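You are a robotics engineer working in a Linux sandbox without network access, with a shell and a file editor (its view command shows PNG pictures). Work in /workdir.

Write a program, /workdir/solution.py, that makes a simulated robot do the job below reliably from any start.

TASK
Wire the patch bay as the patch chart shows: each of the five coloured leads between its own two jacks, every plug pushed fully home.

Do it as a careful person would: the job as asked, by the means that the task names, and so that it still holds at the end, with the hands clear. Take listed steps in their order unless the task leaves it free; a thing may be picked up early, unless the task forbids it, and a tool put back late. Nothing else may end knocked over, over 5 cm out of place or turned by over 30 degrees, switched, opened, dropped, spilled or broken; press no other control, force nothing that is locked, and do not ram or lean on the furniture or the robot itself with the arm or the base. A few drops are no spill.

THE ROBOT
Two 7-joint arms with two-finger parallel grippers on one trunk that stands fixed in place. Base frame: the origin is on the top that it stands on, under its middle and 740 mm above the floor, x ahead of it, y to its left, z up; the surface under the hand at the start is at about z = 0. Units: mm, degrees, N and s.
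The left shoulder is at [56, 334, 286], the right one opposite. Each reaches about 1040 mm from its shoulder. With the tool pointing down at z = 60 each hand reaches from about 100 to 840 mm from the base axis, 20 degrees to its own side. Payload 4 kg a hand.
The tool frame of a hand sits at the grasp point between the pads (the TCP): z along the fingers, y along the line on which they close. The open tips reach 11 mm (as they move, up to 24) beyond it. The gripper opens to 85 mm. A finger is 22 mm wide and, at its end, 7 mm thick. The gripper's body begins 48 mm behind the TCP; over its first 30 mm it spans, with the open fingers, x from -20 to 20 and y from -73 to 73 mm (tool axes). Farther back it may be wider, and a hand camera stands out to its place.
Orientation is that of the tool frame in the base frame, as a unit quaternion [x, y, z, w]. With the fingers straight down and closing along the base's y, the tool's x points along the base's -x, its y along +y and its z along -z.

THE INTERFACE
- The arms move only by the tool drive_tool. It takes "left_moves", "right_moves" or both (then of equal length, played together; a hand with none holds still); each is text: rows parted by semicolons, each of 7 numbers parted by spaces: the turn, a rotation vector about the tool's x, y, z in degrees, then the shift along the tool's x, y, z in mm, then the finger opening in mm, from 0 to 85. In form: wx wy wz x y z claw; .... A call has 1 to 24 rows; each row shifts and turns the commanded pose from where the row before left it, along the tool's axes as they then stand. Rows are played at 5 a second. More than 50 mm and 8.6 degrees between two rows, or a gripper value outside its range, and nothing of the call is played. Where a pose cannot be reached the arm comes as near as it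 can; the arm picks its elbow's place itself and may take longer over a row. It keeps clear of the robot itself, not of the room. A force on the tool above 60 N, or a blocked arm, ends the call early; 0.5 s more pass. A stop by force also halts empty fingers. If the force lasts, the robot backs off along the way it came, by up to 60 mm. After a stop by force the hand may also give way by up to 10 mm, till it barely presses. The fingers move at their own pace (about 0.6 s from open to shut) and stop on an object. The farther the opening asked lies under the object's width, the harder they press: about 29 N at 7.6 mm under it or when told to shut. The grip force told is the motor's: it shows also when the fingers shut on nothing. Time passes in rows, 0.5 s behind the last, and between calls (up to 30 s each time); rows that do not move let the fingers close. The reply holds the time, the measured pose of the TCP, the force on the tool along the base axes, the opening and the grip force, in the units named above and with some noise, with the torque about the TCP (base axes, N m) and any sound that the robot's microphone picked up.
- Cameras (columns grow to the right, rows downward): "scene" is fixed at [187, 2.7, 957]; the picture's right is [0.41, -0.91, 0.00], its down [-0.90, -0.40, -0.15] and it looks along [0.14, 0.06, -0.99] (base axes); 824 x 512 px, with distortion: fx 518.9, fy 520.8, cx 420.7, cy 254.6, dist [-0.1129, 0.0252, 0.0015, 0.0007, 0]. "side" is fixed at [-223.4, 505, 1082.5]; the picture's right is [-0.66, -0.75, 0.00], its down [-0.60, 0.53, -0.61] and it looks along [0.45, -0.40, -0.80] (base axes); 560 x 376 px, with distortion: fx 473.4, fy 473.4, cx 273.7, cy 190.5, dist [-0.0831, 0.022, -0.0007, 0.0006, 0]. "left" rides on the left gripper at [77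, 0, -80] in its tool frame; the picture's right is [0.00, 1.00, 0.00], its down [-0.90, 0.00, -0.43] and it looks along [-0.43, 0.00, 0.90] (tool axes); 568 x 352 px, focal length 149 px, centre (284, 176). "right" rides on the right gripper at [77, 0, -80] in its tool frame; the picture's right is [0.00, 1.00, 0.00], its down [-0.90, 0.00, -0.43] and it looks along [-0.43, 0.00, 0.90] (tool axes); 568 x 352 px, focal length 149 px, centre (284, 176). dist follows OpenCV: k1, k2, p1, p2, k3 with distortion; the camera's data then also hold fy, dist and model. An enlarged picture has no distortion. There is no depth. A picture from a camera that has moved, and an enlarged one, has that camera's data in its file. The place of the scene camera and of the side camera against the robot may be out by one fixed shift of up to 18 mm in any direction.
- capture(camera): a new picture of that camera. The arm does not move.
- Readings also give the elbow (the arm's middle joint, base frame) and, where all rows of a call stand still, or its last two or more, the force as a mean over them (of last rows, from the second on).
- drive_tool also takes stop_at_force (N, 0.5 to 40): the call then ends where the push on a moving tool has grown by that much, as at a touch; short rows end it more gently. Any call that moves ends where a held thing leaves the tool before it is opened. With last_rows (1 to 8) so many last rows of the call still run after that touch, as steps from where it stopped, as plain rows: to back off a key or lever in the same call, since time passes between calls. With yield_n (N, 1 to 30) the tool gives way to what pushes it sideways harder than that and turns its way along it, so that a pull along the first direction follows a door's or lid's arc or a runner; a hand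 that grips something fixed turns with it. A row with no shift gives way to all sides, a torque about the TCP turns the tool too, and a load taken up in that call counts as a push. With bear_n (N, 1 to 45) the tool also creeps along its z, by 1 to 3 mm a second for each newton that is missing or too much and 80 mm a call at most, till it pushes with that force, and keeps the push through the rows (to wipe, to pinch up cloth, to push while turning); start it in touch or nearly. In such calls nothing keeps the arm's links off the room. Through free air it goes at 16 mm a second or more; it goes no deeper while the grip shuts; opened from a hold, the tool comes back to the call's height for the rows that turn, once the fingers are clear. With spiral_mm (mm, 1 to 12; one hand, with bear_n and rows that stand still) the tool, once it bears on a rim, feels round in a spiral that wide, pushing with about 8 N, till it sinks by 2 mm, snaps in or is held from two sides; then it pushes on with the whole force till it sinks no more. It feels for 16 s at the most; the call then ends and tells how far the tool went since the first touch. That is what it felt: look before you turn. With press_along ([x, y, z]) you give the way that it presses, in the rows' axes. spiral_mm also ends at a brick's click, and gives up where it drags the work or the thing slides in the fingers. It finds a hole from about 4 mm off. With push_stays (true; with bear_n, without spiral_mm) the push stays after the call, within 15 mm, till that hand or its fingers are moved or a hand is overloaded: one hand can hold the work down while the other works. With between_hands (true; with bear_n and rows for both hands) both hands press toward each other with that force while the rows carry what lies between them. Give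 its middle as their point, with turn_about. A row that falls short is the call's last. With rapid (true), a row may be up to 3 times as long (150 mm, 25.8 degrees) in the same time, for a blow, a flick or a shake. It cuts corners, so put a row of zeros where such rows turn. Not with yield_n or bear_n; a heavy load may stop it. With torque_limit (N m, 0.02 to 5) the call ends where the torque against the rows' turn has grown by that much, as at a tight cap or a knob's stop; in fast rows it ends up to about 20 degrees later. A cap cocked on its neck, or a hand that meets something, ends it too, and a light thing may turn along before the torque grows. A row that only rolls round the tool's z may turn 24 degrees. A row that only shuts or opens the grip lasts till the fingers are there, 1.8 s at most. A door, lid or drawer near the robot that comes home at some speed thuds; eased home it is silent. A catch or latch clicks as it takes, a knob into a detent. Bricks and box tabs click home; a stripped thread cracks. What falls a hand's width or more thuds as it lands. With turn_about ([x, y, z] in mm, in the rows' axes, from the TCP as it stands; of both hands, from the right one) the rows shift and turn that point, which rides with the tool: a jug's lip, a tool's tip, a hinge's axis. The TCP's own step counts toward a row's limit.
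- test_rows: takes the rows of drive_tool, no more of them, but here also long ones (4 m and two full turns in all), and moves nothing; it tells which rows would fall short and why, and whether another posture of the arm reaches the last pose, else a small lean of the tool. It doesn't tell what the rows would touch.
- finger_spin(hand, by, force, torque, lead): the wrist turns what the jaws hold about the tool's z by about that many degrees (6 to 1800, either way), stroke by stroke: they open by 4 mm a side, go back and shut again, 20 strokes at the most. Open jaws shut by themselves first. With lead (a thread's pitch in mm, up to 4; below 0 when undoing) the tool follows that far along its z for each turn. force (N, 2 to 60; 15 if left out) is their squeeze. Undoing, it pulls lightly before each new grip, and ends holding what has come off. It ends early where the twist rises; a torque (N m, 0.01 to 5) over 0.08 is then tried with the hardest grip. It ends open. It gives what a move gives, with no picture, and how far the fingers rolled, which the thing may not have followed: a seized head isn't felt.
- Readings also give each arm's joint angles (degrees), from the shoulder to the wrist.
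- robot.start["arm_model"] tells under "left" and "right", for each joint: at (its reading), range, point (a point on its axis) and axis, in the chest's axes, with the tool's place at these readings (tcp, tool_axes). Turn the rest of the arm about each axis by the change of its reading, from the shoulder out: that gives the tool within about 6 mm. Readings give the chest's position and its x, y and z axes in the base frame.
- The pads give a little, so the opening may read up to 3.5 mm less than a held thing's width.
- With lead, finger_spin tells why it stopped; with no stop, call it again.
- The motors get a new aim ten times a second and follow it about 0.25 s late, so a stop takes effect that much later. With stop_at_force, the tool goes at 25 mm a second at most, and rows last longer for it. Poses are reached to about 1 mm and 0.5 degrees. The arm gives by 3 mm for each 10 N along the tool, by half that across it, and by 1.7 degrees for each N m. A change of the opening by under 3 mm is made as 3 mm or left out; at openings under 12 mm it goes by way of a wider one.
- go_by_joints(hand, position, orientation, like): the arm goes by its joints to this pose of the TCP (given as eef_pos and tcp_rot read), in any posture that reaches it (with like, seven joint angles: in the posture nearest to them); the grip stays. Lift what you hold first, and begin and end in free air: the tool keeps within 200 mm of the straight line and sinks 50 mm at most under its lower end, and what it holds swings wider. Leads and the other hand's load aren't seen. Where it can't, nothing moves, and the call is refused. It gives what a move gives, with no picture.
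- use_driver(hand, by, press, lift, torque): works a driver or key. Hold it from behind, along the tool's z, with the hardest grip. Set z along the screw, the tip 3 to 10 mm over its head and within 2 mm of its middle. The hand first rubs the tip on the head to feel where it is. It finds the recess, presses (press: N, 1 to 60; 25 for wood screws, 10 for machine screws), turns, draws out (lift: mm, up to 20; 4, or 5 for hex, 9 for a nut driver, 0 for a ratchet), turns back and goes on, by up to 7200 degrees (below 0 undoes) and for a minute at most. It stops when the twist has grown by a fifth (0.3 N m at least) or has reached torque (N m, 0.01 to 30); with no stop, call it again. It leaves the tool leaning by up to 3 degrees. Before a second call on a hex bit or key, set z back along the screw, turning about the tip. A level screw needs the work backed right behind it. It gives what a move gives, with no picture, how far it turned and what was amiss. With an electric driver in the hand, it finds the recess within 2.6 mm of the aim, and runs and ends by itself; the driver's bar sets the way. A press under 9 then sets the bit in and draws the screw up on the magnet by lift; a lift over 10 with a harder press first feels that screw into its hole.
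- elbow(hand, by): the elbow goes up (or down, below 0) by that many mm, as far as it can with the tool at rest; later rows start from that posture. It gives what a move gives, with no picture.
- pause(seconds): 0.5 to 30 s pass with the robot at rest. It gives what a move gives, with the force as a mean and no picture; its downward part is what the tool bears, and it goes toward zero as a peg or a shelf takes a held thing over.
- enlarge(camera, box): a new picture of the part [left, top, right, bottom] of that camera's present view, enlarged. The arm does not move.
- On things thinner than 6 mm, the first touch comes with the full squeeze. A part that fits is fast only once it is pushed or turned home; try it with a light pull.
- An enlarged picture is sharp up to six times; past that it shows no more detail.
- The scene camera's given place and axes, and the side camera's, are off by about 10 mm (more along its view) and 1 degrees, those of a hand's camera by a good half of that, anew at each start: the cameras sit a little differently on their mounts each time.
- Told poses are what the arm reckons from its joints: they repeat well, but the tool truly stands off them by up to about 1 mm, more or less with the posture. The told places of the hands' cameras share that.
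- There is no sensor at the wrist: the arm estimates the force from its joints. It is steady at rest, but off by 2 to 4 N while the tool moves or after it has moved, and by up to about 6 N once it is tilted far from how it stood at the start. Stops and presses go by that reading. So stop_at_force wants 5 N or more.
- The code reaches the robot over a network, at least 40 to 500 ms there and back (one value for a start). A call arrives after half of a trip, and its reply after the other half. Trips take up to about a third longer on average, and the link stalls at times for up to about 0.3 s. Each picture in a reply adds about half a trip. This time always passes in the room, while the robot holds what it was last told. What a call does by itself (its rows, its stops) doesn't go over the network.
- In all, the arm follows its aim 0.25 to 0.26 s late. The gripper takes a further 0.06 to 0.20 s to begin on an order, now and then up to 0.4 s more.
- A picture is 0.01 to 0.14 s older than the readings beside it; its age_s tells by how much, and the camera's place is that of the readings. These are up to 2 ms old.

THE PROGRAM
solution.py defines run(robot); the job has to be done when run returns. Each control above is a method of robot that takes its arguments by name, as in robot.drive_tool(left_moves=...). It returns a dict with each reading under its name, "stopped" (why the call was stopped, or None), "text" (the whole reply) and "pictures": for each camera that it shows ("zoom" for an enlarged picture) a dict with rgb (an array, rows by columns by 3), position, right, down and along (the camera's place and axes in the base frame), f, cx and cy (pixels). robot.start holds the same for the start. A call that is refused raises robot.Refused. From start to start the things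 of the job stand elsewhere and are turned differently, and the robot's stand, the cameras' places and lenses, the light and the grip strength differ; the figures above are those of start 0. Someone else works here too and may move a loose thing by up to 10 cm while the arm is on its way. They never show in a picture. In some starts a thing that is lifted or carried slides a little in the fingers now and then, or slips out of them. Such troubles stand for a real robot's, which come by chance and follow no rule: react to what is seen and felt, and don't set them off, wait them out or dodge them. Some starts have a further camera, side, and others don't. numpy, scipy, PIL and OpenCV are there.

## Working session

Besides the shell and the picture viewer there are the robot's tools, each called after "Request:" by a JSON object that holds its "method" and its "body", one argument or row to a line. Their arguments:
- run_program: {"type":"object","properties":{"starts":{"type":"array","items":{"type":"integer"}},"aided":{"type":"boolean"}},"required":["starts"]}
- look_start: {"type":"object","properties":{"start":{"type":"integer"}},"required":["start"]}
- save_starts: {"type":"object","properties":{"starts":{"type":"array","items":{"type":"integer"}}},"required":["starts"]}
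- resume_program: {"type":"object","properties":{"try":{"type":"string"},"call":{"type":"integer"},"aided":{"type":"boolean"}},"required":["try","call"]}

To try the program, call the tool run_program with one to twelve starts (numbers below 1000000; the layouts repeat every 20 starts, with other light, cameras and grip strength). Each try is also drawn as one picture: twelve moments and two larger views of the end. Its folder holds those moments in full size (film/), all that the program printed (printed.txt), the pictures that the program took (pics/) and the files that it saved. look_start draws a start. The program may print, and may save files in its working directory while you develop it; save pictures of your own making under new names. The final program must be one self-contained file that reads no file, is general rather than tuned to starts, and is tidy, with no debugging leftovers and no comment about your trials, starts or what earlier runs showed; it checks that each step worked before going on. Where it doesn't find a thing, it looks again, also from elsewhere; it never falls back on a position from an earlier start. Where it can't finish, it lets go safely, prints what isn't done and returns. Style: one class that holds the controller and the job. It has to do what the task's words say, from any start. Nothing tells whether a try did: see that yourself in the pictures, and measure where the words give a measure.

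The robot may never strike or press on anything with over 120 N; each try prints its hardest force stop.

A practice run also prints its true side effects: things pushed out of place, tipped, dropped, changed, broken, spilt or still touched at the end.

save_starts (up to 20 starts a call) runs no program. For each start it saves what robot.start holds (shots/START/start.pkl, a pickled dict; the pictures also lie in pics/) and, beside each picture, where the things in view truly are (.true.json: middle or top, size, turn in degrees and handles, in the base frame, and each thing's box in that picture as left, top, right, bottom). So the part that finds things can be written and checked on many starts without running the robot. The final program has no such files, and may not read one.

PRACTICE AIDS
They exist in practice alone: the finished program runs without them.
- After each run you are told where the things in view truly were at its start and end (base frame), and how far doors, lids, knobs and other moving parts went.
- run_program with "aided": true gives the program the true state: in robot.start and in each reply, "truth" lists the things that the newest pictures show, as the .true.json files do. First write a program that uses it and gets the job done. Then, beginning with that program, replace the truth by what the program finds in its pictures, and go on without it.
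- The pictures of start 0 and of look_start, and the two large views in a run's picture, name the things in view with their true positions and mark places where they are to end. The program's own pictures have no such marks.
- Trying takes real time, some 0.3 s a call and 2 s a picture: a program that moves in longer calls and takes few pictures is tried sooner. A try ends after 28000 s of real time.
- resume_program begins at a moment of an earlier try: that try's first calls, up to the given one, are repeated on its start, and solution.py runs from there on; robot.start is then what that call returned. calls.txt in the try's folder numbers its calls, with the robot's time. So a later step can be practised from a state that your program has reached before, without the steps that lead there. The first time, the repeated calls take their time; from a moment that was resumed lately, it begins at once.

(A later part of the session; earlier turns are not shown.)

```bash
cd /workdir && cat src/a_head.py
```

```text
"""Wire a patch bay as its chart shows.

One hand lifts a lead by a plug and the other catches that plug's twin as it
hangs. Both hold them at a slant, stand them upright and push them into their
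jacks in turn. The hand cameras find the bay, the chart and the plugs, and every
move is tried on a model of the arms and the desk before it is made.

Lengths are in mm. A "stance" is a pose of the tool as six numbers: x, y, z,
heading (the side that the camera is on), lean (about that heading) and slant
(of the fingers toward that heading), the angles in degrees.
"""
from itertools import cycle, islice, permutations, product

import cv2
import numpy as np
from scipy.optimize import least_squares, linear_sum_assignment
from scipy.spatial.transform import Rotation

HANDS = ("left", "right")
OWN_SIDE = {"left": 70.0, "right": -70.0}       # the heading in which each arm works most freely
UP = np.array([0.0, 0.0, 1.0])
TOOL_DOWN = np.diag([1.0, -1.0, -1.0])
CAMERA_AT = np.array([77.0, 0.0, -80.0])

# The bay, in its own frame: origin in the middle of its top, y toward the outputs.
BAY_HALF = np.array([137.0, 67.0])
BAY_TOP = 53.0
JACK_PITCH = 39.0
JACKS = np.array([[JACK_PITCH * (col - 2.5), 24.0 * row, 0.0] for row in (1, -1) for col in range(6)])
MAP_STEP = 0.5      # between the spots of the map that is kept of its top

# The chart, in its own frame: origin in the middle of its front foot, y toward its back.
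CHART_LEAN = np.radians(26.5)
CHART_HALF_WIDTH, CHART_TOP = 210.0, 265.0
WALL_BEHIND, WALL_ASKEW = 163.0, 0.12       # the least room to the wall, and how much of it a mm sideways may cost
CHART_PANEL_AT, CHART_PANEL_HALF = 197.0, np.array([127.0, 68.0])
CHART_DOTS = JACKS[:, :2] * 1.025

# A plug, along its axis from the middle of its barrel.
BARREL_RADIUS, PIN_RADIUS, CORD_RADIUS = 7.0, 3.175, 2.2
BOOT_END, BOOT_MIDDLE, BARREL_HALF, PIN_TIP = -28.0, -22.5, 18.0, 48.0
PIN_LENGTH = PIN_TIP - BARREL_HALF
HANG = np.array([64.0, 0.0, 293.0])         # from a hanging plug to the tool that holds its twin upright
HANG_PER_TILT = np.array([-0.2, 0.0, 0.62])  # what each degree of that twin's tilt adds to it


def plug_outline():
    """Points of a plug's outline: along its axis, across, off toward its rim, weight and slope of each.

    Rows of the first kind lie on its sides, the others on the far half or the near half of a rim.
    """
    profile = [*((t, BARREL_RADIUS, 1.0, 0.0) for t in np.linspace(-16, 16, 9)),
               *((t, PIN_RADIUS, 0.8, 0.0) for t in (21, 25, 29, 33, 37, 41, 43, 45)),
               *((t, 3.3 + 0.16 * (t + 26), 0.5, 0.16) for t in (-26, -23.5, -21)),
               (46.7, 2.75, 1.5, -0.9), (47.4, 2.1, 1.5, -1.1)]
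    sides = [(t, s * r, 0.0, weight, s * slope) for s in (-1, 1) for t, r, weight, slope in profile]
    outer, near = ([(t, s * u, np.sqrt(r * r - u * u), weight, 0.0) for s in (-1, 1) for t, r, u, weight in rims] for rims in (
        ((18, 7, 4.3, 1), (18, 7, 5.6, 1), (-18, 6.6, 5.4, 1), (48, 1.5, 0.3, 1.5), (48, 1.5, 0.9, 1.5)),
        ((18, 7, 0.8, 1), (18, 7, 2.3, 1), (-18, 4.6, 0.8, 1), (-18, 4.6, 2.6, 1), (-28, 3, 0.5, 1.5), (-28, 3, 1.5, 1.5))))
    return np.array(sides + outer + near), np.repeat([0, 1, 2], [len(sides), len(outer), len(near)])


OUTLINE, OUTLINE_KIND = plug_outline()

# Colours as log(R/G) and log(B/G), counted from those of the bay's grey top.
HUES = {"green": (-0.66, -0.52), "blue": (-0.38, 0.58), "white": (0.01, -0.04),
        "red": (0.95, -0.1), "yellow": (0.2, -1.1)}

PAD_HALF, PAD_END = 11.0, 23.5
AHEAD = 7.0         # how far the middle of a held barrel is ahead of the pads' contact
GAP = 23.0          # finger opening round a plug
WIDE_GAP = 40.0     # finger opening round a hanging plug
SAFE_Z = 260.0      # tool height for travel, over the cords of the finished leads
WAIT_AWAY = 150.0   # how far from the jack of its twin a held plug waits its turn
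TETHER = 300.0      # how far a hand that holds a plug may be from that plug's twin
HANG_HEIGHTS = (480.0, 420.0, 360.0)    # tool heights at which a held lead hangs free
HOVER = 82.0        # a held pin's height over the bay while it is lined up
PATIENCE = 7000.0   # seconds after which no further try at a lead is begun
GIVE = 0.18         # how far the arm gives for each newton

# Angles between the fingers and a plug, each with a cost; from 90 on it has to be caught anew for its jack.
GRASP_ANGLES = ((45.0, 0.0), (55.0, 0.4), (35.0, 0.8), (66.0, 1.5), (90.0, 5.0), (110.0, 5.5), (135.0, 6.0))
CATCH_ANGLES, CATCH_DEPTH = ((45.0, 0.0), (35.0, 0.6), (55.0, 0.8)), 9.0
# Ways to hold a lead up: the turn from the heading in which the hand goes on, the slant and a cost.
HANGERS = ((0, -45.0, 0.0), (0, -10.0, 0.4), (-40, -45.0, 0.7), (40, -45.0, 0.7), (-80, -45.0, 1.5), (80, -45.0, 1.5))
# The ways to tug at a cord under the bay: the turn from straight out, and the rise.
TUGS = ((0, 60.0), (35, 60.0), (20, 85.0), (55, 65.0), (0, 75.0))
# The ways to slip out from under a cord: back, sideways and up, and changes of heading, lean and steepness.
SLIPS = ((40, 0, -30, 0, 0, 45), (70, 0, -30, 0, 0, 0), (30, 50, -20, 40, 0, 20), (30, -50, -20, -40, 0, 20),
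         (0, 0, 20, 0, 0, -25), (20, 40, 0, 0, 40, 0), (20, -40, 0, 0, -40, 0), (-40, 0, -30, 0, 0, 30))
# The tries at a jack: where the pin feels for its mouth, toward the camera and sideways, and from
# which side, counted from the bay's nearer edge, it first sweeps cords away.
TRIES = (([(0, 0), (-3, 0), (3, 0)], None), ([(0, 0), (-5.5, 0), (0, 3), (0, -3), (5.5, 0)], 0),
         ([(0, 0), (-3, 0), (3, 0)], 60), ([(0, 0), (-3, 2.5), (-3, -2.5), (3, 2.5), (3, -2.5)], -60),
         ([(0, 0), (-3, 0), (3, 0)], 180))


def mirrored(balls, axis):
    balls = np.array(balls, float)
    other = balls.copy()
    other[:, axis] *= -1
    return np.vstack([balls, other])


# The hand as balls (x, y, z, radius) in the tool frame, the fingers' ends first.
HAND_BALLS = np.vstack([
    mirrored(mirrored([[6.5, 14.5, 19, 4.5], [6, 15.5, 9, 6], [6, 16.5, -3, 7], [6, 17.5, -14, 7]], 0), 1),
    mirrored(mirrored([[6, 30.5, -24, 9], [11, 18, -26, 10], [6, 43, -42, 11], [6, 55, -64, 13],
                       [10, 16, -48, 12], [6, 40, -76, 13]], 0), 1),
    mirrored([[-43, 8, -86, 16], [-43, 8, -112, 16], [60, 28, -135, 29]], 1),
    [[79, 0, -94, 26], [52, 0, -112, 18], [55, 0, -150, 30], [0, 0, -105, 43], [0, 0, -140, 45],
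     [0, 0, -180, 45], [0, 0, -220, 48], [0, 0, -265, 56], [0, 0, -310, 58]]])
FINGER_BALLS = 16
WRIST_OVERBENT = np.radians(-20.0)      # from beyond this the wrist can't swing back with the hand pointing down
ARM_RADII = np.array([60.0, 78.0, 62.0, 54.0, 60.0])    # upper arm, elbow, forearm twice and wrist


def other_than(hand):
    return HANDS[hand == "left"]


def unit(v):
    return v / np.linalg.norm(v, axis=-1, keepdims=True)


def level(heading):
    """The level unit vector of a heading."""
    angle = np.radians(heading)
    return np.stack([np.cos(angle), np.sin(angle), np.zeros_like(angle)], -1)


def heading_of(v):
    return np.degrees(np.arctan2(v[..., 1], v[..., 0]))


def wrap(angle):
    return (angle + 180.0) % 360.0 - 180.0


def turned(heading):
    """The axes, as columns, of a level frame with this heading."""
    x = level(np.asarray(heading, float))
    return np.stack([x, np.cross(UP, x), np.broadcast_to(UP, x.shape)], -1)


def axes_of(stance):
    angles = np.asarray(stance, float)[..., 3:] * [1, 1, -1]
    matrix = Rotation.from_euler("ZXY", angles.reshape(-1, 3), degrees=True).as_matrix()
    return matrix.reshape(angles.shape + (3,)) @ TOOL_DOWN


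def stance_of(place, axes):
    turn = axes @ TOOL_DOWN
    angles = [np.arctan2(-turn[..., 0, 1], turn[..., 1, 1]), np.arcsin(np.clip(turn[..., 2, 1], -1, 1)),
              np.arctan2(turn[..., 2, 0], turn[..., 2, 2])]
    return np.concatenate([place, np.degrees(np.stack(angles, -1))], -1)


def stance_with(point, place, heading, slant, lean=0.0):
    """The stance that puts a point of the tool frame at a place."""
    stance = np.r_[0.0, 0.0, 0.0, heading, lean, slant]
    stance[:3] = place - axes_of(stance) @ point
    return stance


def shifted(stance, shift):
    return stance + np.r_[shift, 0.0, 0.0, 0.0]


def raised(stance, height):
    return shifted(stance, UP * max(height - stance[2], 0.0))


def backed(stance, far):
    """A stance drawn back as nearly upward as the plane of the pads allows."""
    closing = axes_of(stance)[:, 1]
    return shifted(stance, far * unit(UP - closing[2] * closing))


def drawn_back(stance, far):
    """A stance drawn back along the fingers."""
    return shifted(stance, -far * axes_of(stance)[:, 2])


def side_steps(stance, sweep):
    """Two stances for a pair of pictures, to the left and right of one."""
    return [shifted(stance, axes_of(stance)[:, 1] * sweep * side) for side in (-0.5, 0.5)]


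def in_rows(stances, step=45.0, turn=7.5):
    """Cuts the straight ways between stances into steps that fit a row each."""
    rows = [stances[0]]
    for a, b in zip(stances, stances[1:]):
        count = max(np.linalg.norm(b[:3] - a[:3]) / step, np.linalg.norm(b[3:] - a[3:]) / turn)
        if count > 1e-6:
            rows.extend(np.linspace(a, b, int(np.ceil(count)) + 1)[1:])
    return np.array(rows)


def to_segment(points, a, b):
    along = np.clip((points - a) @ (b - a) / ((b - a) @ (b - a)), 0.0, 1.0)
    return np.linalg.norm(points - a - along[..., None] * (b - a), axis=-1)


def project(picture, points):
    ray = points - picture["position"]
    depth = np.maximum(ray @ picture["along"], 1.0)
    x, y = ray @ picture["right"] / depth, ray @ picture["down"] / depth
    if "dist" in picture:
        r2 = np.minimum(x * x + y * y, 1.5)
        gain = 1 + picture["dist"][0] * r2 + picture["dist"][1] * r2 * r2
        x, y = x * gain, y * gain
    return np.stack([picture["cx"] + picture["f"] * x,
                     picture["cy"] + picture.get("fy", picture["f"]) * y], -1)


def ray_of(picture, pixel):
    x, y = (np.asarray(pixel) - [picture["cx"], picture["cy"]]).T / picture["f"]
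    return unit(picture["along"] + np.multiply.outer(x, picture["right"]) + np.multiply.outer(y, picture["down"]))


def sample(picture, image, points, how=cv2.INTER_LINEAR):
    """An image's values where the points lie in it; 0 outside it."""
    pixels = project(picture, points).astype(np.float32)
    values = cv2.remap(image, pixels.reshape(-1, *pixels.shape[-2:]), None, how)
    return values.reshape(points.shape[:-1] + image.shape[2:])


def grid(half, step):
    """Points of the plane z = 0 round its origin, as rows by columns by 3."""
    x, y = np.meshgrid(*(np.arange(-round(h / step), round(h / step) + 1) * step for h in half))
    return np.stack([x, y, np.zeros_like(x)], -1)


TOP_SPOTS = grid(BAY_HALF - [14, 3], MAP_STEP)


def log_grey(picture):
    return np.log(picture["rgb"].astype(np.float32).mean(2) + 8)


def log_hue(rgb, cast=(0.0, 0.0)):
    """log(R/G) and log(B/G) less a camera's cast, and the log of the brightest channel."""
    log = np.log(rgb.astype(np.float32) + 8)
    return log[..., 0] - log[..., 1] - cast[0], log[..., 2] - log[..., 1] - cast[1], log.max(-1)


def hold_way(hold):
    """The way that the pin points in the tool frame.

    A hold is the barrel's place there, the pin's angle from the fingers and its skew toward one pad.
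    """
    angle, skew = np.radians(hold[..., 3]), np.radians(hold[..., 4])
    return np.stack([np.sin(angle) * np.cos(skew), np.sin(skew), np.cos(angle) * np.cos(skew)], -1)


def held_point(hold, along=0.0):
    """A point of a held plug's axis in the tool frame."""
    return hold[..., :3] + along * hold_way(hold)


def hold_for(angle, depth=6.0):
    """The hold with the plug at this angle and its axis this deep in the pads."""
    way = hold_way(np.array([0.0, 0.0, 0.0, angle, 0.0]))
    down = np.array([-way[2], 0.0, way[0]])
    line = (abs(down[0]) * PAD_HALF + down[2] * PAD_END - depth) * down + np.outer(np.arange(-40, 40, 0.1), way)
    on_pad = line[(np.abs(line[:, 0]) <= PAD_HALF) & (line[:, 2] <= PAD_END)]
    return np.r_[on_pad.mean(0) + AHEAD * way, angle, 0.0]


def firm(hold):
    """Whether a hold has the pin pointing well ahead and enough of the barrel between the pads to push it."""
    barrel = held_point(hold, np.arange(-BARREL_HALF, BARREL_HALF)[:, None])
    between = (np.abs(barrel[:, 0]) <= PAD_HALF) & (barrel[:, 2] <= PAD_END)
    lowest = np.max(np.array([[PAD_HALF, 0, PAD_END], [-PAD_HALF, 0, PAD_END]]) @ hold_way(hold))
    return 20 < hold[3] < 76 and between.sum() >= 4 and held_point(hold, BARREL_HALF) @ hold_way(hold) > lowest + 4


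def fine_detail(grey, blur):
    """What is left of a top view without its shading and glare; 0 where it shows nothing."""
    seen = cv2.erode((grey > 0).astype(np.float32), np.ones((5, 5)))
    smooth = cv2.GaussianBlur(grey * seen, (0, 0), blur) / (cv2.GaussianBlur(seen, (0, 0), blur) + 1e-6)
    return np.tanh((grey - smooth) / 0.25) * seen


def pin_way(plugs):
    """The way that the pin points, for plugs given as x, y, z, heading and rise."""
    rise = np.radians(plugs[..., 4:5])
    return level(plugs[..., 3]) * np.cos(rise) + UP * np.sin(rise)


def plug_points(plugs, along):
    """Points of the plugs' axes, this far from the middle of the barrel toward the pin."""
    return plugs[..., None, :3] + pin_way(plugs)[..., None, :] * np.array(along, float)[:, None]


def ramp(x, low, high):
    return np.clip((x - low) / (high - low), 0.0, 1.0)


class PatchBayJob:
    """The controller and the job."""

    def __init__(self, robot):
        self.robot = robot
        self.readings = robot.start
        self.random = np.random.default_rng(0)
        chest, axes = np.array(robot.start["chest position"]), np.array(robot.start["chest axes"])
        self.models = {hand: self.arm_model(robot.start["arm_model"][hand], chest, axes) for hand in HANDS}
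        self.openings = dict.fromkeys(HANDS, 85.0)
        self.parked = set()
        self.heard = set()      # "snap" and "pop": a plug went home, or left it
        self.active = None      # the hand at work
        self.casts = {}         # hand: its camera's colour cast
        self.print_map = None   # the fine detail of the bay's top
        self.mounts = {}        # hand: how its camera truly sits against its told place
        self.bay = None         # x, y, heading
        self.chart = None       # x, y, heading
        self.wiring = {}        # colour: its two jacks
        self.seated = {}        # jack: colour
        self.proud = {}         # jack: how far the plug in it is from home
        self.desk = []          # points known to lie on the desk
        self.anchor = None      # where the twin of the active hand's plug is held or seated
        self.droop = None       # the way in which a hanging plug's pin was seen to point, in its holder's level frame
        self.freed = set()      # the leads that have hung free, so that their cords can't be under the bay
        self.setbacks = []      # stances in which a grasp or an insertion failed
        self.loose = {colour: [] for colour in HUES}    # colour: its loose plugs as last seen
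        self.cords = {colour: [] for colour in HUES}    # colour: places where its cord was last seen on the desk
```

```bash
cd /workdir && cat src/g_job.py | head -420
```

```text
    # ------------------------------------------------------------ handling

    def holds_plug(self, hand):
        return 9.0 < self.readings[hand + "_opening"] < 17.0

    def sight(self, plan, colour):
        """Looks at a plan's plug from close by; its pose, or None if it isn't there."""
        hand, where = plan["hand"], plan["plug"][:3]
        pictures = self.begin(plan) and self.take_pair(hand, plan["route"][:2], where, 65.0)
        if not pictures:
            return None
        self.look_for_bay(hand)
        near = [each for each, plugs in self.loose.items() if any(np.linalg.norm(plug[:3] - where) < 70 for plug in plugs)]
        self.note_plugs(pictures, near)
        plug = min(self.loose[colour], key=lambda plug: np.linalg.norm(plug[:3] - where), default=None)
        return plug if plug is not None and np.linalg.norm(plug[:3] - where) < 30 else None

    def take(self, plan, plug):
        """Grasps a plug from where the hand has looked at it, much as planned; the hold, or None with the hand empty."""
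        hand, route = plan["hand"], plan["route"]
        options = []
        for grasp in self.grasps(hand, plug, plan["grasp"]["hold"][3], margin=0.0):
            change = wrap(grasp["stance"][3:] - route[3][3:])
            if np.linalg.norm(change) < 25:
                stance = np.r_[grasp["stance"][:3], route[3][3:] + change]
                options.append({"route": [backed(stance, far) for far in (np.linalg.norm(route[2] - route[3]), 18, 0)],
                                "hold": grasp["hold"], "cost": grasp["cost"] + np.linalg.norm(change) / 40})
        grasp = self.playable(hand, options)
        if not grasp:
            return None
        if self.move(hand, grasp["route"][:2], step=30.0):
            self.move(hand, grasp["route"][2:], step=5.0, stop_at_force=10)
            if np.linalg.norm(self.tool(hand)[0] - grasp["route"][2][:3]) < 5.5:
                self.set_fingers(hand, 0.0)
                if self.holds_plug(hand):
                    return grasp["hold"]
        self.let_go(hand)
        return None

    def sight_hanging(self, hand, colour, route, near, reach, least):
        """Looks for a hanging plug from the first two stances of a route; its pose, or None."""
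        pictures = self.take_pair(hand, route[:2], near + [[0, 0, 30], [0, 0, -50]], reach)
        plug, plainness = self.find_hanging(pictures, colour, near, reach) if pictures else (None, 0.0)
        return plug if plainness > least else None

    def await_hanging(self, hand, colour, route, spot):
        """Looks for the plug that hangs from the other hand, which shifts it if it is far off its spot; its pose, or None."""
        holder = other_than(hand)
        for count in range(3):
            self.ask("pause", seconds=5)
            plug = self.sight_hanging(hand, colour, route, spot, 90.0, 1.65)
            if plug is None:
                break
            self.droop = pin_way(plug) @ turned(self.stance(holder)[3])
            if count == 2 or (np.linalg.norm((spot - plug[:3])[:2]) < 45 and plug[2] > spot[2] - 15):
                break
            self.active, here = holder, self.stance(holder)
            there = shifted(here, spot - plug[:3])
            moved = self.play(holder, [[raised(here, there[2] + rise), raised(there, there[2] + rise), there]
                                       for rise in (60, 25, 0)], range(3), step=12.0)
            self.active = hand
            if not moved:
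                break
        return plug

    def catch(self, hand, colour, showing, options):
        """Grasps the plug that hangs from the other hand; the hold, or None with the hand empty."""
        self.active = hand
        plan = self.choose(hand, options)
        self.set_fingers(hand, WIDE_GAP)
        if not (plan and self.begin(plan)):
            return None
        plug = self.await_hanging(hand, colour, plan["route"], showing["spot"])
        for _ in range(4):
            way = plug is not None and self.playable(hand, self.catch_ways(plug, showing["stance"][3], plan["prices"]))
            if not way:
                break
            seen = self.sight_hanging(hand, colour, way["route"], plug[:3], 30.0, 1.85)
            if seen is not None and np.linalg.norm(seen[:3] - plug[:3]) < 12:
                route = [shifted(stance, seen[:3] - plug[:3]) for stance in way["route"][2:]]
                if self.move(hand, route, step=12.0):
                    self.set_fingers(hand, 0.0)
                    if self.holds_plug(hand):
                        return way["hold"]
                    self.set_fingers(hand, WIDE_GAP)
                self.setbacks.append(route[-1])
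                self.move(hand, route[:1], step=12.0)
            plug = plug if seen is None else seen
            self.ask("pause", seconds=6)
        self.play(hand, [plan["route"][1:2]], [0])
        return None

    def let_go(self, hand):
        """Opens the fingers and draws the hand back along them and up."""
        def ways_out(here):
            gone = np.linalg.norm(here[:3] - start[:3])
            backs = [shifted(drawn_back(here, max(far - gone, far / 3)), 12 * UP) for far in (150, 110, 70, 35, 0)]
            return [[back, raised(back, SAFE_Z)] for back in backs]

        start = self.stance(hand)
        self.set_fingers(hand, GAP if start[2] < 150 else WIDE_GAP)
        if not self.wriggle(hand, ways_out):
            self.move(hand, [raised(self.stance(hand), SAFE_Z)], stop_at_force=8)

    def ways_up(self, hand, here, heights):
        """Routes that raise the hand from a stance, the straightest and highest first."""
        inward = unit((self.models[hand]["points"][1] - here[:3]) * [1, 1, 0])
        ways = sorted(product(heights, (0, 70, 140, -70), (here[5], 0.0, -45.0)),
                      key=lambda way: (heights[0] - way[0]) / 50 + abs(way[1]) / 70 + abs(way[2] - here[5]) / 100)
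        return [[raised(here, 110), np.r_[raised(shifted(here, far * inward), height)[:4], 0.0, slant]] for height, far, slant in ways]

    def draw_up(self, hand, heights, force):
        """Slowly raises the hand, as nearly straight and as high as the arm can; False if a pull stops it."""
        routes = self.ways_up(hand, self.stance(hand), heights)
        return self.play(hand, routes, np.arange(len(routes)) / 8, stop_at_force=force) or not self.readings["stopped"]

    def draw_out(self, hand):
        """Raises a held lead from among the other cords, easing it out where it catches; whether it came free."""
        return self.draw_up(hand, HANG_HEIGHTS, 6) or self.wriggle(hand, lambda here: self.ways_up(hand, here, HANG_HEIGHTS), 8, 8)

    def draw_to(self, hand, places, heading):
        """Draws a held lead to the first of these places that the hand can get to, its pin toward a heading if it can."""
        here, routes, costs = self.stance(hand, heading), [], []
        for (rank, place), share, slant in product(enumerate(places), (0.0, 0.5, 1.0), (here[5], 0.0, -35.0)):
            turn = share * (here[3] - heading)
            routes.append([np.r_[place, heading + turn, 0.0, slant]])
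            costs.append(rank + abs(turn) / 60 + abs(slant - here[5]) / 70)
        return self.play(hand, routes, costs, stop_at_force=6)

    def tug_along(self, hand, start, heading, rise):
        """Draws a lead out along a ray for as long as it gives; whether it came all the way.

        The tugs are short, with slack between them, so that a cord that has hooked itself can't tip the bay.
        """
        way, drawn = pin_way(np.r_[start, heading, rise]), []
        nearest = max(np.linalg.norm(self.tool(hand)[0] - start), 75.0)
        self.draw_to(hand, [start + (nearest + more) * way for more in (0, 25, 55)], heading)
        while self.holds_plug(hand) and (len(drawn) < 3 or drawn[-1] > drawn[-3] + 12):
            arrived = self.draw_to(hand, [start + far * way for far in (370, 330, 290)], heading)
            if not self.readings["stopped"]:
                return arrived
            drawn.append((self.tool(hand)[0] - start) @ way)
            self.move(hand, [shifted(self.stance(hand), 30 * way)], step=5.0, stop_at_force=16)
            self.move(hand, [shifted(self.stance(hand), -45 * way)], step=10.0)
        return False

    def work_free(self, hand, plug):
        """Works the cord of a held plug, which lay in this pose, out from under the bay; whether it hangs free.

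        Steep pulls in line with the bay's middle raise its edge without dragging it. Where those
        gain nothing, it pulls more from the side that unwinds the cord from a foot.
        """
        entry, _ = self.cord_entry(plug)
        aside = np.sign(wrap(heading_of(entry) - heading_of(self.in_bay(plug[:3])[:2] - entry)))
        self.move(hand, [shifted(self.stance(hand), -12 * UP)], step=5.0)
        for turn, rise in TUGS:
            heading = self.bay[2] + heading_of(entry) + aside * turn
            if self.tug_along(hand, self.on_bay(np.r_[entry, -BAY_TOP]) + 25 * level(heading), heading, rise):
                break
        return self.holds_plug(hand) and self.draw_up(hand, HANG_HEIGHTS, 10)

    def lift(self, hand, colour, plug, hold):
        """Draws up a lead whose held plug lay in this pose; the hold once it hangs free, or None.

        Tugs may shift the bay, and turn the plug in the fingers until its pin points up.
        """
        freely = self.draw_up(hand, (330.0, 280.0), 6)
        hangs = self.draw_out(hand) if freely or colour in self.freed else self.work_free(hand, plug)
        if not (hangs and self.holds_plug(hand)):
            return None
        self.freed.add(colour)
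        if freely:
            return hold
        self.look_for_bay(hand)
        hold = self.measure_hold(hand, hold)
        return hold_for(110.0) if hold is None else hold

    def put_back(self, hand, grasp):
        """Lowers a lead that won't come up to where it was grasped, and lets go of it."""
        ends = [raised(grasp, height) for height in (grasp[2] + 10, 80, 120)]
        self.play(hand, [[raised(end, 150), end] for end in ends], range(0, 6, 2), stop_at_force=10)
        self.let_go(hand)

    def lay_down(self, hand):
        """Lowers a held lead to a free place where plugs have lain before, or else where it is, and lets go of it."""
        here = self.stance(hand)
        ends = [np.r_[spot, 35.0, here[3] + turn, 0, 0] for spot in self.desk[:24] for turn in (0, -60, 60, -120, 120)]
        others = [plug[:3] for plug in self.loose_ones()]
        costs = [np.linalg.norm(end - here) / 200 + 3 * any(np.linalg.norm(end[:3] - other) < 90 for other in others)
                 + 3 * ramp(self.room_distance(end[:3]), 90, 30) + 6 * ramp(self.body_distance(hand, end[:3]), 130, 60)
                 for end in ends]
        if not self.play(hand, [[raised(here, 420), raised(end, 420), end] for end in ends], costs, step=25.0):
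            here = self.stance(hand)
            self.play(hand, [[np.r_[here[:2], height, here[3:]]] for height in (40, 90, 140, 200)], range(0, 8, 2), stop_at_force=8)
        self.let_go(hand)

    def stand_over(self, hand, jack, hold):
        """The route that stands a held plug over a jack and takes it home; None if there is no room.

        If the arm can't play one from its posture, it changes that first.
        """
        here, ways = self.stance(hand), self.insertions(hand, jack, hold)
        way = self.playable(hand, [
            {"route": [raised(self.over(home), here[2]), self.over(home), home],
             "cost": way["cost"] + abs(home[3] - here[3]) / 45}
            for way in ways for home in self.windings(way["stance"], here[3])])
        if way:
            return way["route"]
        plan = self.choose(hand, [dict(way, route=[self.over(way["stance"]), way["stance"]]) for way in ways])
        return [plan["route"][0], *plan["route"]] if plan and self.begin(plan) else None

    def line_up(self, hand, jack, grasped):
        """Stands the held plug over a jack, as both measure; the stance in which it will be home, or None."""
        route = self.stand_over(hand, jack, grasped) if firm(grasped) else None
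        for _ in range(5):
            if not route:
                break
            if self.among_cords(hand):
                self.wriggle(hand, lambda here: [route[:2], route[1:2]], 8, 4)
            else:
                self.move(hand, route[:2], step=30.0)
            if np.linalg.norm(self.tool(hand)[0] - route[1][:3]) > 20 or not self.holds_plug(hand):
                break
            hold = self.measure_hold(hand, grasped)
            if hold is None and self.move(hand, [shifted(self.stance(hand), 30 * UP)]):
                hold = self.measure_hold(hand, grasped)
            if hold is None or not firm(hold):
                break
            picture = self.photograph(hand, self.on_bay(JACKS[jack]), 85.0)
            if not (self.track_bay(picture, 0.3) or self.look_for_bay(hand) or self.track_bay(picture)):
                break
            route = self.stand_over(hand, jack, hold)
            miss = route and route[1] - self.stance(hand, route[1][3])
            if route and np.linalg.norm(miss[:2]) < 25 and np.linalg.norm(miss[3:]) < 9:
                return shifted(route[2], self.jack_places(picture)[jack] - self.on_bay(JACKS[jack]))
        return None

    def sweep_to(self, hand, home, heading):
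        """Brings the pin down beside its jack and low across it, to push the cords that lie there out of its way."""
        high, low = shifted(self.over(home), 30 * UP), shifted(home, UP * (PIN_LENGTH + 3))
        routes = [[shifted(high, before * level(heading)), shifted(low, before * level(heading)),
                   shifted(low, -beyond * level(heading)), low] for before, beyond in ((23, 23), (23, 12), (16, 16), (16, 5))]
        self.move(hand, [high], step=25.0)
        self.play(hand, routes, range(0, 8, 2), step=5.0, stop_at_force=12)

    def enter(self, hand, home, offsets):
        """Feels for the jack's mouth at these offsets; once the pin is in, the force that was felt before; or None.

        It gives up where the pin is stopped above the bay's top.
        """
        for offset in offsets:
            aim = shifted(home, turned(home[3]) @ np.r_[offset, 0])
            if not self.move(hand, [shifted(aim, UP * (PIN_LENGTH + 5))], step=25.0) or not self.holds_plug(hand):
                return None
            rest = self.force(hand)
            self.move(hand, [shifted(aim, UP * (PIN_LENGTH - 12))], step=2.5, stop_at_force=10)
            tip = self.stance(hand)[2] - aim[2] - PIN_LENGTH
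            if tip < -7:
                return rest
            if tip > 3.5:
                return None
            self.move(hand, [shifted(self.stance(hand, home[3]), 8 * UP)])
        return None

    def push_home(self, hand, home, rest, most):
        """Pushes the pin down its jack, giving way to what it feels sideways; whether the plug was heard to snap home."""
        self.heard.discard("snap")
        aim = self.tool(hand)[0]
        depth = aim[2] - home[2] + 4
        for _ in range(9):
            snapped, step = "snap" in self.heard, np.r_[GIVE * (self.force(hand) - rest)[:2], -depth]
            self.move(hand, [shifted(self.stance(hand), step)], step=3.0, stop_at_force=40)
            aim, push = aim + step, (self.force(hand) - rest)[2]
            if snapped or self.readings["stopped"] or push > (14 if "snap" in self.heard else most):
                break
            depth = 2.0 if "snap" in self.heard else 3.0
        ease = UP * GIVE * push if self.readings["stopped"] else 0.8 * (self.tool(hand)[0] - aim)
        self.move(hand, [shifted(self.stance(hand), ease)])
        return "snap" in self.heard

    def press_in(self, hand, home, rest):
        """Pushes a plug home whose pin is in its jack; whether it went.

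        One that stalls near home is let go, so that it rights itself, and taken anew higher up its barrel.
        """
        if self.push_home(hand, home, rest, 23):
            return True
        if self.stance(hand)[2] > home[2] + 12 or not self.holds_plug(hand):
            return False
        self.set_fingers(hand, GAP)
        higher = raised(self.stance(hand), home[2] + 6)
        for _ in range(2):      # the first move only takes up what the arm had given
            self.move(hand, [higher])
        rest = self.force(hand)
        self.set_fingers(hand, 0.0)
        return self.holds_plug(hand) and self.push_home(hand, shifted(home, 2 * UP), rest, 30)

    def plug_in(self, hand, colour, jack, hold, anchor):
        """Puts a held plug, whose twin is at the anchor, into a jack; whether it went home."""
        self.anchor = anchor
        outward = self.bay[2] + 90 * np.sign(JACKS[jack, 1])
        for count, (offsets, sweep) in enumerate(TRIES):
            home = self.line_up(hand, jack, hold)
            if home is None:
                break
            if sweep is not None:
                self.sweep_to(hand, home, outward + sweep)
            rest = self.enter(hand, home, offsets)
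            if rest is not None and self.press_in(hand, home, rest):
                self.seated[jack] = colour
                break
            self.setbacks += [home] * (count % 2)
            self.move(hand, [raised(self.stance(hand), self.over(home)[2])], step=15.0)
        self.anchor = None
        return jack in self.seated

    def hand_over(self, hand, hold):
        """Raises a hand until the lead can hang from it, and has the other hand let go."""
        self.active, other = hand, other_than(hand)
        plug, heading = self.tool(other)[0], self.stance(hand)[3]
        tops = [self.hanger(plug - slack * UP, heading, slant, hold) for slack in (50, 100, 150) for slant in (-45.0, -10.0)]
        self.wriggle(hand, lambda here: [[top] for top in tops], 8, 8)
        self.active = other
        self.let_go(other)

    def stand_ready(self, showing):
        """Takes both hands, which hold a lead's two plugs, to where a showing has them begin; whether they got there."""
        hand = showing["hand"]
        other = self.active = other_than(hand)
        self.play(other, [[raised(showing["stance"], self.stance(other)[2] + 25)]], [0], step=30.0)
        self.active = hand
        self.play(hand, [showing["route"][1:2]], [0], step=30.0)
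        if np.linalg.norm(self.tool(hand)[0] - showing["route"][1][:3]) > 50:
            return False
        self.active = other
        self.play(other, [[showing["stance"]]], [0], step=30.0)
        return all(map(self.holds_plug, HANDS))

    def hold_both(self, colour, hold):
        """Has the free hand catch the twin of the active hand's plug; the pairing that they stand ready for, or None."""
        hand, shown, self.droop = self.active, 0, None
        for count in range(9):
            other = other_than(hand)
            self.take_turn(hand)
            if not self.holds_plug(hand) or (shown == 3 and self.droop is None):
                break
            showing = self.choose(hand, self.showings(hand, colour, hold))
            if not showing and hand in self.parked:
                break
            if not showing:
                self.park(hand)
                continue
            options = self.catches(other, colour, showing)
            trial = self.choose(other, options)
            if trial and trial["cost"] < 6.5 + count and self.begin(showing) and self.holds_plug(hand):
                shown += 1
                holds = {hand: hold, other: self.catch(other, colour, showing, options)}
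                if holds[other] is not None:
                    if self.stand_ready(showing):
                        return dict(showing, holds=holds)
                    if not self.holds_plug(hand):
                        hand, hold, shown, self.droop = other, holds[other], 0, None
                    self.hand_over(hand, hold)
            self.setbacks.append(showing["stance"])
        self.take_turn(hand)
        return None

    def seat_first(self, colour, hold):
        """Seats one plug of the lead that the active hand holds up, catching anew a plug that won't go in.

        The hand that holds the lead afterwards is the active one; gives its hold.
        """
        for _ in range(4):
            pair = self.hold_both(colour, hold)
            if not pair:
                break
            first = self.active = pair["first"]
            second, hold = other_than(first), pair["holds"][first]
            way = pair["ways"][first]
            done = "anew" not in way and self.plug_in(first, colour, way["jack"], hold, self.tool(second)[0])
            if done or self.holds_plug(second):
                hold = pair["holds"][second]
                if done:
                    self.let_go(first)
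                else:
                    self.hand_over(second, hold)
                self.take_turn(second)
            if done:
                break
        return hold

    def best_pick(self, options_of):
        """The cheapest plan of either hand among its options to take something, with that hand ready; or None."""
        hand, other = self.active, other_than(self.active)
        plan = self.choose(hand, options_of(hand))
        if not plan or plan["cost"] > 2.5:
            options = options_of(other)
            better = self.choose(other, options)
            if better and (not plan or better["cost"] < plan["cost"] - 1):
                self.take_turn(other)
                plan = self.choose(other, options)
        if plan and self.openings[self.active] != GAP:
            self.set_fingers(self.active, GAP)
        return plan

    def fetch_out(self, colour):
        """Lifts a lead whose plugs are out of reach or of sight by its cord, and lays it down in the open."""
        spots, self.cords[colour], self.loose[colour] = self.cords[colour], [], []
        plan = self.best_pick(lambda hand: self.cord_picks(hand, spots))
        if not (plan and self.begin(plan)):
            return
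        hand, (_, above, grasp) = plan["hand"], plan["route"]
        self.setbacks.append(grasp)
        if self.move(hand, [above], stop_at_force=10):
            self.move(hand, [shifted(grasp, -3 * UP)], step=3.0, stop_at_force=7)
            self.set_fingers(hand, 0.0)
            if self.draw_up(hand, (330.0, 280.0), 8):
                self.lay_down(hand)
                return
```

```bash
cd /workdir && sed -n 420,600p src/g_job.py; cat src/z_dev.py
```

```text
                return
        self.put_back(hand, grasp)

    def take_loose(self, colour, variety):
        """Finds a lead on the desk and lifts it by one of its plugs; the hold, or None."""
        self.search_desk([colour], 30, 1, variety)
        if len(self.loose[colour]) == 1:
            self.survey(self.loose[colour][0], variety)
        plan = self.best_pick(lambda hand: self.picks(hand, self.loose[colour]))
        if not plan or (variety and plan["cost"] > 9):
            self.fetch_out(colour)
            return None
        plug = self.sight(plan, colour)
        hold = None if plug is None else self.take(plan, plug)
        lifted = None if hold is None else self.lift(self.active, colour, plug, hold)
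        if lifted is not None:
            return lifted
        if self.holds_plug(self.active):
            self.put_back(self.active, plan["route"][3])
        elif hold is not None:
            self.let_go(self.active)
        self.setbacks.append(plan["route"][3])
        self.survey(plan["plug"], variety)
        return None

    def take_seated(self, jack):
        """Pulls a plug out of its jack; the hold, or None."""
        colour = self.seated.pop(jack)
        plan = self.best_pick(lambda hand: self.picks(hand, [self.seated_plug(jack)]))
        if plan and self.begin(plan):
            self.look_for_bay(self.active)
            hold = self.take(plan, self.seated_plug(jack))
            if hold is not None:
                self.move(self.active, [shifted(self.stance(self.active), (PIN_LENGTH + 15) * UP)], step=8.0)
                if self.holds_plug(self.active):
                    self.heard.discard("pop")
                    self.proud.pop(jack, None)
                    return hold
                self.let_go(self.active)
            self.setbacks.append(plan["route"][3])
        self.seated[jack] = colour
        self.inspect()
        return None

    def wire(self, colour, variety):
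        """One try at getting a lead into its jacks; a lead that is partly in is pulled and plugged anew."""
        taken = sorted(set(self.wiring[colour]) & set(self.seated), key=lambda jack: jack not in self.proud)
        hold = self.take_seated(taken[0]) if taken else self.take_loose(colour, variety)
        if hold is None:
            return
        self.loose[colour], self.cords[colour] = [], []
        if len(taken) == 1:
            self.draw_out(self.active)
        if len(taken) < 2:
            hold = self.seat_first(colour, hold)
        hand, jacks = self.active, self.open_jacks(colour)
        if len(jacks) == 2 and self.holds_plug(hand):
            self.lay_down(hand)
            return
        if len(jacks) == 1 and self.holds_plug(hand):
            twin = self.seated_plug(sum(self.wiring[colour]) - jacks[0])
            if not self.plug_in(hand, colour, jacks[0], hold, twin[:3]):
                self.play(hand, [[shifted(self.stance(hand), -drop * UP)] for drop in (70, 45, 20)], range(3), stop_at_force=7)
        self.let_go(hand)
        if self.is_wired(colour):
            self.setbacks = []

    def is_wired(self, colour):
        return all(jack in self.seated and jack not in self.proud for jack in self.wiring[colour])

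    # ------------------------------------------------------------ the job

    def find_things(self):
        """Finds the bay and the chart from afar, with the hands drawn aside if need be; whether they show."""
        pictures = self.robot.start["pictures"]
        for _ in range(4):
            found = [self.find_bay(picture, (380, 0), (280, 620)) for picture in pictures.values()]
            best, share, _ = max(found, key=lambda each: each[1])
            if share > 0.65:
                self.bay = np.median([bay for bay, share, _ in found if share > 0.65 and np.abs(bay - best).max() < 60], 0)
                self.chart, _ = self.find_chart(list(pictures.values()))
                return True
            for hand, side in zip(HANDS, (1, -1)):
                self.move(hand, [shifted(self.stance(hand), [-30.0, 60.0 * side, 40.0])])
            pictures = {name: self.ask("capture", camera=name)["pictures"][name] for name in pictures}
        return False

    def read_wiring(self):
        """Reads the chart from close by, from another side if it doesn't read plainly."""
        hand = self.active
        for turn in (0, 30, -30, 15, -15):
            middle = self.on_chart(self.chart[None], np.zeros((1, 2)))[0, 0]
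            options = self.views_of(hand, middle, 300.0, (25.0, 45.0))
            for option in options:
                option["cost"] = abs(wrap(option["route"][0][3] - self.chart[2] - 90 - turn)) / 20
            plan = self.choose(hand, [option for option in options if option["cost"] < 3])
            if plan and self.begin(plan):
                picture = self.photograph(hand, middle, 190.0)
                chart, plainness = self.find_chart([picture])
                if plainness > 0.75:
                    self.chart = chart
                    self.wiring = self.read_chart(picture)
                    if self.wiring:
                        return True
        return False

    def get_bearings(self):
        """Finds the bay, sets the hands' cameras right and reads the chart; whether the work can begin."""
        if not self.find_things():
            return False
        for hand in 2 * HANDS:
            if hand not in self.mounts:
                self.take_turn(hand)
                self.calibrate(hand)
        for hand in reversed(self.mounts) if len(self.mounts) == 2 else ():
            self.take_turn(hand)
            if self.read_wiring():
                return True
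        return False

    def inspect(self):
        """Looks at the bay from several sides and notes the plugs that have left their jacks or stand proud.

        Unless a plug was heard to leave its jack, it takes plain signs to doubt one.
        """
        hand, seen_from, views = self.active, [], []
        self.take_turn(hand)
        for _ in range(8):
            if len(views) < 4 and self.fresh_view(hand, self.views_of(hand, self.on_bay(20 * UP), 330.0, (35.0,)), seen_from):
                picture = self.photograph(hand, self.on_bay(JACKS + 20 * UP), 30.0)
                if self.track_bay(picture) or self.look_for_bay(hand):
                    views.append((picture, self.jack_places(picture)))
        findings = {jack: self.rise_of(views, jack) for jack in self.seated if views}
        doubts = {jack: max((fit - at_home) / 0.3, (1.2 - at_home) / 0.35) for jack, (_, fit, at_home) in findings.items()}
        limit = np.clip(max(doubts.values(), default=0.0), 0.25, 1.0) if "pop" in self.heard else 1.0
        self.heard.discard("pop")
        for jack, (rise, fit, _) in findings.items():
            self.proud.pop(jack, None)
            if doubts[jack] >= limit and fit < 1.15:
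                del self.seated[jack]
            elif doubts[jack] >= limit:
                self.proud[jack] = rise

    def run(self):
        if not self.get_bearings():
            print("Not done: the bay or the chart could not be made out.")
            return
        self.search_desk(self.wiring, 4, 2)
        order = self.wiring_order()
        for lap in range(4):
            for colour, count in product(order, range(3)):
                if not self.is_wired(colour) and self.readings["t"] < PATIENCE:
                    self.wire(colour, variety=2.0 * (lap + count > 1))
                    if "pop" in self.heard:
                        self.inspect()
            self.inspect()
            if all(map(self.is_wired, order)) or self.readings["t"] > PATIENCE:
                break
        self.park(self.active)
        for colour in order:
            if not self.is_wired(colour):
                print(f"Not done: the {colour} lead is not home in both of its jacks.")


import sys, pickle, time, functools, traceback
np.set_printoptions(precision=1, suppress=True, linewidth=200)
MAX_PLACES = 11


class Proxy:
    def __init__(self, robot):
        self._r = robot; self.start = robot.start; self.Refused = robot.Refused; self.n = 0; self.zooms = 0; self.truth = None; self.t = 0
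    def __getattr__(self, name):
        def call(**kw):
            try: r = getattr(self._r, name)(**kw)
            except self.Refused as e:
                print("    !! refused after call", self.n, name, str(e)[:400], {k: np.round(v, 2).tolist() for k, v in kw.items() if k in ("position", "like")}); raise
            self.n += 1
            self.t = r.get("t", self.t); self.truth = r.get("truth", self.truth)
            if name == "enlarge": self.zooms += 1
            if r.get("stopped") and "stop_at_force" not in kw: print("    !! call", self.n, r["stopped"])
            if "heard" in r["text"] and "snap" not in r["text"]: print("    !! call", self.n, r["text"][r["text"].index("heard"):][:60])
            return r
        return call


class Dev(PatchBayJob):
    pics = []
    places = 0
    STATE = "openings parked active casts print_map mounts bay chart wiring seated loose cords desk setbacks proud freed".split()
    def say(self, *a): print(f"[{self.robot.n} t{self.robot.t:.0f} r{time.time()-self.t0:.0f}]", *a, flush=True)
    def true_plugs(self, colour):
        return [t for t in self.robot.truth or [] if t["name"] == colour + " plug"]
    def photograph(self, hand, points, radius):
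        p = super().photograph(hand, points, radius)
        self.pics.append(dict(p, rgb=None, zoom=self.robot.zooms, call=self.robot.n, hand=hand, tool=self.tool(hand), truth=self.robot.truth, bay=self.bay.copy(), tag=getattr(self, "tag", None)))
        self.tag = None
        return p
    def calibrate(self, hand):
        ok = super().calibrate(hand); self.say("calib", hand, ok, np.round(self.mounts.get(hand, 0), 2).tolist(), self.bay); return ok
    def best_match(self, *a):
        r = super().best_match(*a); self.last_quality = [*getattr(self, "last_quality", [0])[-1:], r[1]]; return r
    def search(self, *a, **k):
        r = super().search(*a, **k); self.found = getattr(self, "found", [])[-11:] + [r]; return r
    def survey(self, target, *a, **k):
        ok = super().survey(target, *a, **k)
        self.say("survey", self.active, self.in_bay(target[:3])[:2].round(), "" if ok else "SURVEY FAILED", " ".join(k[0] + str(np.r_[self.in_bay(p[:3]) + UP * BAY_TOP, wrap(p[3] - self.bay[2]), p[4]].round().astype(int).tolist()).replace(" ", "") for k, v in self.loose.items() for p in v)); return ok
    def wire(self, colour, variety=0.0):
        self.states[self.robot.n] = pickle.dumps({k: getattr(self, k) for k in self.STATE})
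        self.places += 1
        if self.places > MAX_PLACES: raise RuntimeError("dev cap")
        self.colour = colour; self.say("WIRE", colour); super().wire(colour, variety)
    def best_pick(self, options_of):
        plan = super().best_pick(options_of)
        if plan and "grasp" in plan: self.say(" pick", plan["hand"], "cost %.1f" % plan["cost"], "angle", plan["grasp"]["hold"][3], "roll", plan["grasp"]["roll"], "head %.0f" % wrap(plan["route"][3][3] - self.bay[2]), "swing" * (plan["swing"] is not None))
        elif plan: self.say(" CORD PICK", plan["hand"], "cost %.1f" % plan["cost"], plan["route"][-1])
        else: self.say(" NO PICK", self.loose[self.colour])
        return plan
    def fetch_out(self, colour):
        n = len(self.cords[colour]); super().fetch_out(colour); self.say("  FETCHED", n, self.trail[-8:])
    def begin(self, plan):
        r = super().begin(plan)
        if "spot" in plan: self.say(" show", plan["hand"], "first", plan["first"], {h[0]: (w["jack"], round(wrap(w["stance"][3] - self.bay[2])), int(w["hold"][3]), "anew" * ("anew" in w)) for h, w in plan["ways"].items()}, "cost %.1f" % plan["cost"], "heads %.0f/%.0f" % (wrap(plan["route"][0][3] - self.bay[2]), wrap(plan["stance"][3] - self.bay[2])), "z %.0f slant %.0f" % (plan["spot"][2], plan["route"][0][5]), "swing" * (plan["swing"] is not None), "" if r else "FAILED")
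        elif not r: self.say("  BEGIN FAILED", plan["hand"], plan["swing"] is not None, self.stance(plan["hand"]), plan["route"][0], self.readings["stopped"])
        return r
    def park(self, hand):
        super().park(hand)
        if hand not in self.parked: self.say("  PARK FAILED", hand, self.stance(hand), self.readings[hand + "_joint angles"])
    def wriggle(self, hand, *a):
        n = self.robot.n; r = super().wriggle(hand, *a)
        if self.robot.n - n > 1 or not r: self.say("  WRIGGLE", r, sys._getframe(1).f_code.co_name, self.trail[n - self.robot.n:] if self.robot.n > n else "")
        return r
    def stand_over(self, hand, jack, hold):
        r = super().stand_over(hand, jack, hold)
        if not r: self.say("  NO STAND OVER", hand, jack, hold, self.stance(hand), [(round(wrap(w["stance"][3] - self.bay[2])), round(w["cost"], 1)) for w in self.insertions(hand, jack, hold)], self.readings[hand + "_joint angles"], self.anchor)
        return r
    def track_bay(self, picture, *a, **k):
        old = self.bay.copy(); r = super().track_bay(picture, *a, **k)
        if np.abs(self.bay - old).max() > 6: self.say("  BAY", self.bay - old, np.round(self.last_quality, 2).tolist(), "true", [(t["centre"], t["yaw"]) for t in self.robot.truth or [] if t["name"] == "patch bay"], self.bay)
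        return r
    def lift(self, hand, colour, plug, hold):
        r = super().lift(hand, colour, plug, hold)
        if r is not hold or self.tool(hand)[0][2] < 400: self.say("  LIFT", r, self.stance(hand), self.readings["stopped"], self.readings[hand + "_contact_force"], self.readings[hand + "_opening"])
        return r
    def work_free(self, hand, plug):
        n = self.robot.n; r = super().work_free(hand, plug); self.say("  WORK FREE", r, self.cord_entry(plug), "calls", self.robot.n - n, self.in_bay(self.tool(hand)[0])); return r
    def find_hanging(self, pictures, colour, near, reach):
        p, plain = super().find_hanging(pictures, colour, near, reach); tr = ""
        for q in self.pics[-2:]: q["tag"] = ("hang", colour, near, reach)
        for t in self.true_plugs(colour):
            d = plug_points(p, (10,))[0] - t["centre"]
            if t["centre"][2] < 400: tr = ("true tilt", t.get("tilt"), "err", d @ turned(self.stance(self.active)[3]))
        self.say("  hang", "NONE" * bool(plain < (1.65 if reach > 50 else 1.85)), "off", (p[:3] - near) @ turned(self.stance(self.active)[3]), "tilt %.0f@%.0f plain %.2f" % (p[4] + 90, wrap(p[3] - self.stance(self.active)[3]), plain), *tr); return p, plain
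    def catch(self, hand, *a):
        r = super().catch(hand, *a)
        if r is None: self.say("  CATCH FAILED", self.trail[-5:])
        else: self.say("  caught angle", r[3], "head %.0f" % wrap(self.stance(hand)[3] - self.bay[2]), self.stance(hand)[4:])
        return r
    def hand_over(self, hand, low): self.say("  HAND OVER"); super().hand_over(hand, low)
    def take_seated(self, jack): self.say("  PULL", jack); return super().take_seated(jack)
    def sight(self, plan, colour):
        r = super().sight(plan, colour)
        if r is None: self.say("  NOT SIGHTED", self.loose[colour], self.readings["stopped"])
        return r
    def take(self, plan, plug):
        g = super().take(plan, plug)
        if g is None: self.say("  TAKE FAILED", self.trail[-5:], plug)
        return g
    def drive(self, hand, rows, **guard):
        r = super().drive(hand, rows, **guard); self.trail = getattr(self, "trail", [])[-8:] + [(self.robot.n, round(self.readings[hand + "_opening"]), round(self.readings[hand + "_eef_pos"][2]), "stop" * (not r))]
        self.steps = getattr(self, "steps", [])[-30:] + [(self.stance(hand)[2], self.force(hand), guard)]; return r
    def rise_of(self, views, jack):
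        r = super().rise_of(views, jack); self.rises.append("%d:%.0f/%.2f/%.2f" % (jack, *r)); return r
    def inspect(self):
        self.rises = []; old = set(self.seated); super().inspect(); self.say("inspect", " ".join(self.rises), "STRUCK" * bool(old - set(self.seated)), old - set(self.seated) or "", self.proud or "")
    def measure_hold(self, hand, hold):
        self.tag = ("hold", self.colour, hold); r = super().measure_hold(hand, hold); h, fit = max(self.found, key=lambda e: e[1])
        place, axes = self.tool(hand); tr = ""
        for t in self.true_plugs(self.colour):
            c = (np.array(t["centre"]) - place) @ axes
            if np.linalg.norm(c) < 60: tr = ("true", t.get("tilt"), "dcentre", held_point(h, 10) - c)
        self.hold_text = (round(hold[3]), h - hold, "%.2f" % fit, "tilt %.1f" % np.degrees(np.arccos(-(axes @ hold_way(h))[2])), *tr)
        if r is None or fit < 1.15 or abs(h[3] - hold[3]) > 10: self.say("  HOLD", "NONE" * (r is None), *self.hold_text)
        return r
    def line_up(self, hand, jack, hold):
        r = super().line_up(hand, jack, hold); self.line_text = (jack, self.bay, np.round(self.last_quality, 2).tolist(), *getattr(self, "hold_text", ()))
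        if r is None: self.say("  LINE UP FAILED", *self.line_text, self.readings[hand + "_opening"])
        return r
    def enter(self, hand, home, offsets):
        self.steps = []; r = super().enter(hand, home, offsets); tips = np.array([z - home[2] - PIN_LENGTH for z, _, guard in self.steps if guard])
        if r is None: self.tag = "stuck"; self.photograph(hand, home[:3] - 25 * UP, 45.0)
        if r is None or len(tips) > 1: self.say("  ENTER", "MISSED" if r is None else "", tips, *self.line_text)
        return r
    def push_home(self, hand, home, rest, most):
        self.steps = []; r = super().push_home(hand, home, rest, most)
        steps = [[round(float(x), 1) for x in (z - home[2], (f - rest)[2], np.linalg.norm((f - rest)[:2]))] for z, f, _ in self.steps]
        if not r: self.tag = "stuck"; self.photograph(hand, home[:3] - 25 * UP, 45.0)
        self.say(("  push" if most < 25 else "  REPUSHED") if r else "  PUSH FAILED", steps, *getattr(self, "line_text", ())[:1], "head %.0f" % wrap(home[3] - self.bay[2]), *getattr(self, "hold_text", ())); return r
    def wiring_order(self):
        r = super().wiring_order(); self.say("order", " ".join(c[0] for c in r)); return r
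    def lay_down(self, hand): super().lay_down(hand); self.say("  LAID DOWN", self.in_bay(self.tool(hand)[0]))


def resumed(robot, name, call):
    J = Dev.__new__(Dev); P = Proxy(robot); now = robot.start
    P.start = pickle.load(open(f"/workdir/runs/{name}/log.pkl", "rb")).get("start") or pickle.load(open(f"/workdir/shots/{name.split('start')[1]}/start.pkl", "rb"))
    J.__init__(P); J.readings = now; P.n = call; J.t0 = time.time(); J.pics = []; J.states = {}
    states = pickle.load(open(f"/workdir/runs/{name}/log.pkl", "rb"))["states"]
    for k, v in pickle.loads(states[max(c for c in states if c <= call)]).items(): setattr(J, k, v)
    return J


def finish(J, todo):
    try:
        todo()
    except Exception:
        print(traceback.format_exc()[-900:] if "dev cap" not in traceback.format_exc() else "DEV CAP")
    pickle.dump({"pics": J.pics, "states": J.states, "start": J.robot.start}, open("log.pkl", "wb"))
    J.say("END seated", len(J.seated), "places", J.places)


def run(robot):
    J = Dev(Proxy(robot)); J.t0 = time.time(); J.pics = []; J.states = {}
    finish(J, J.run)
```

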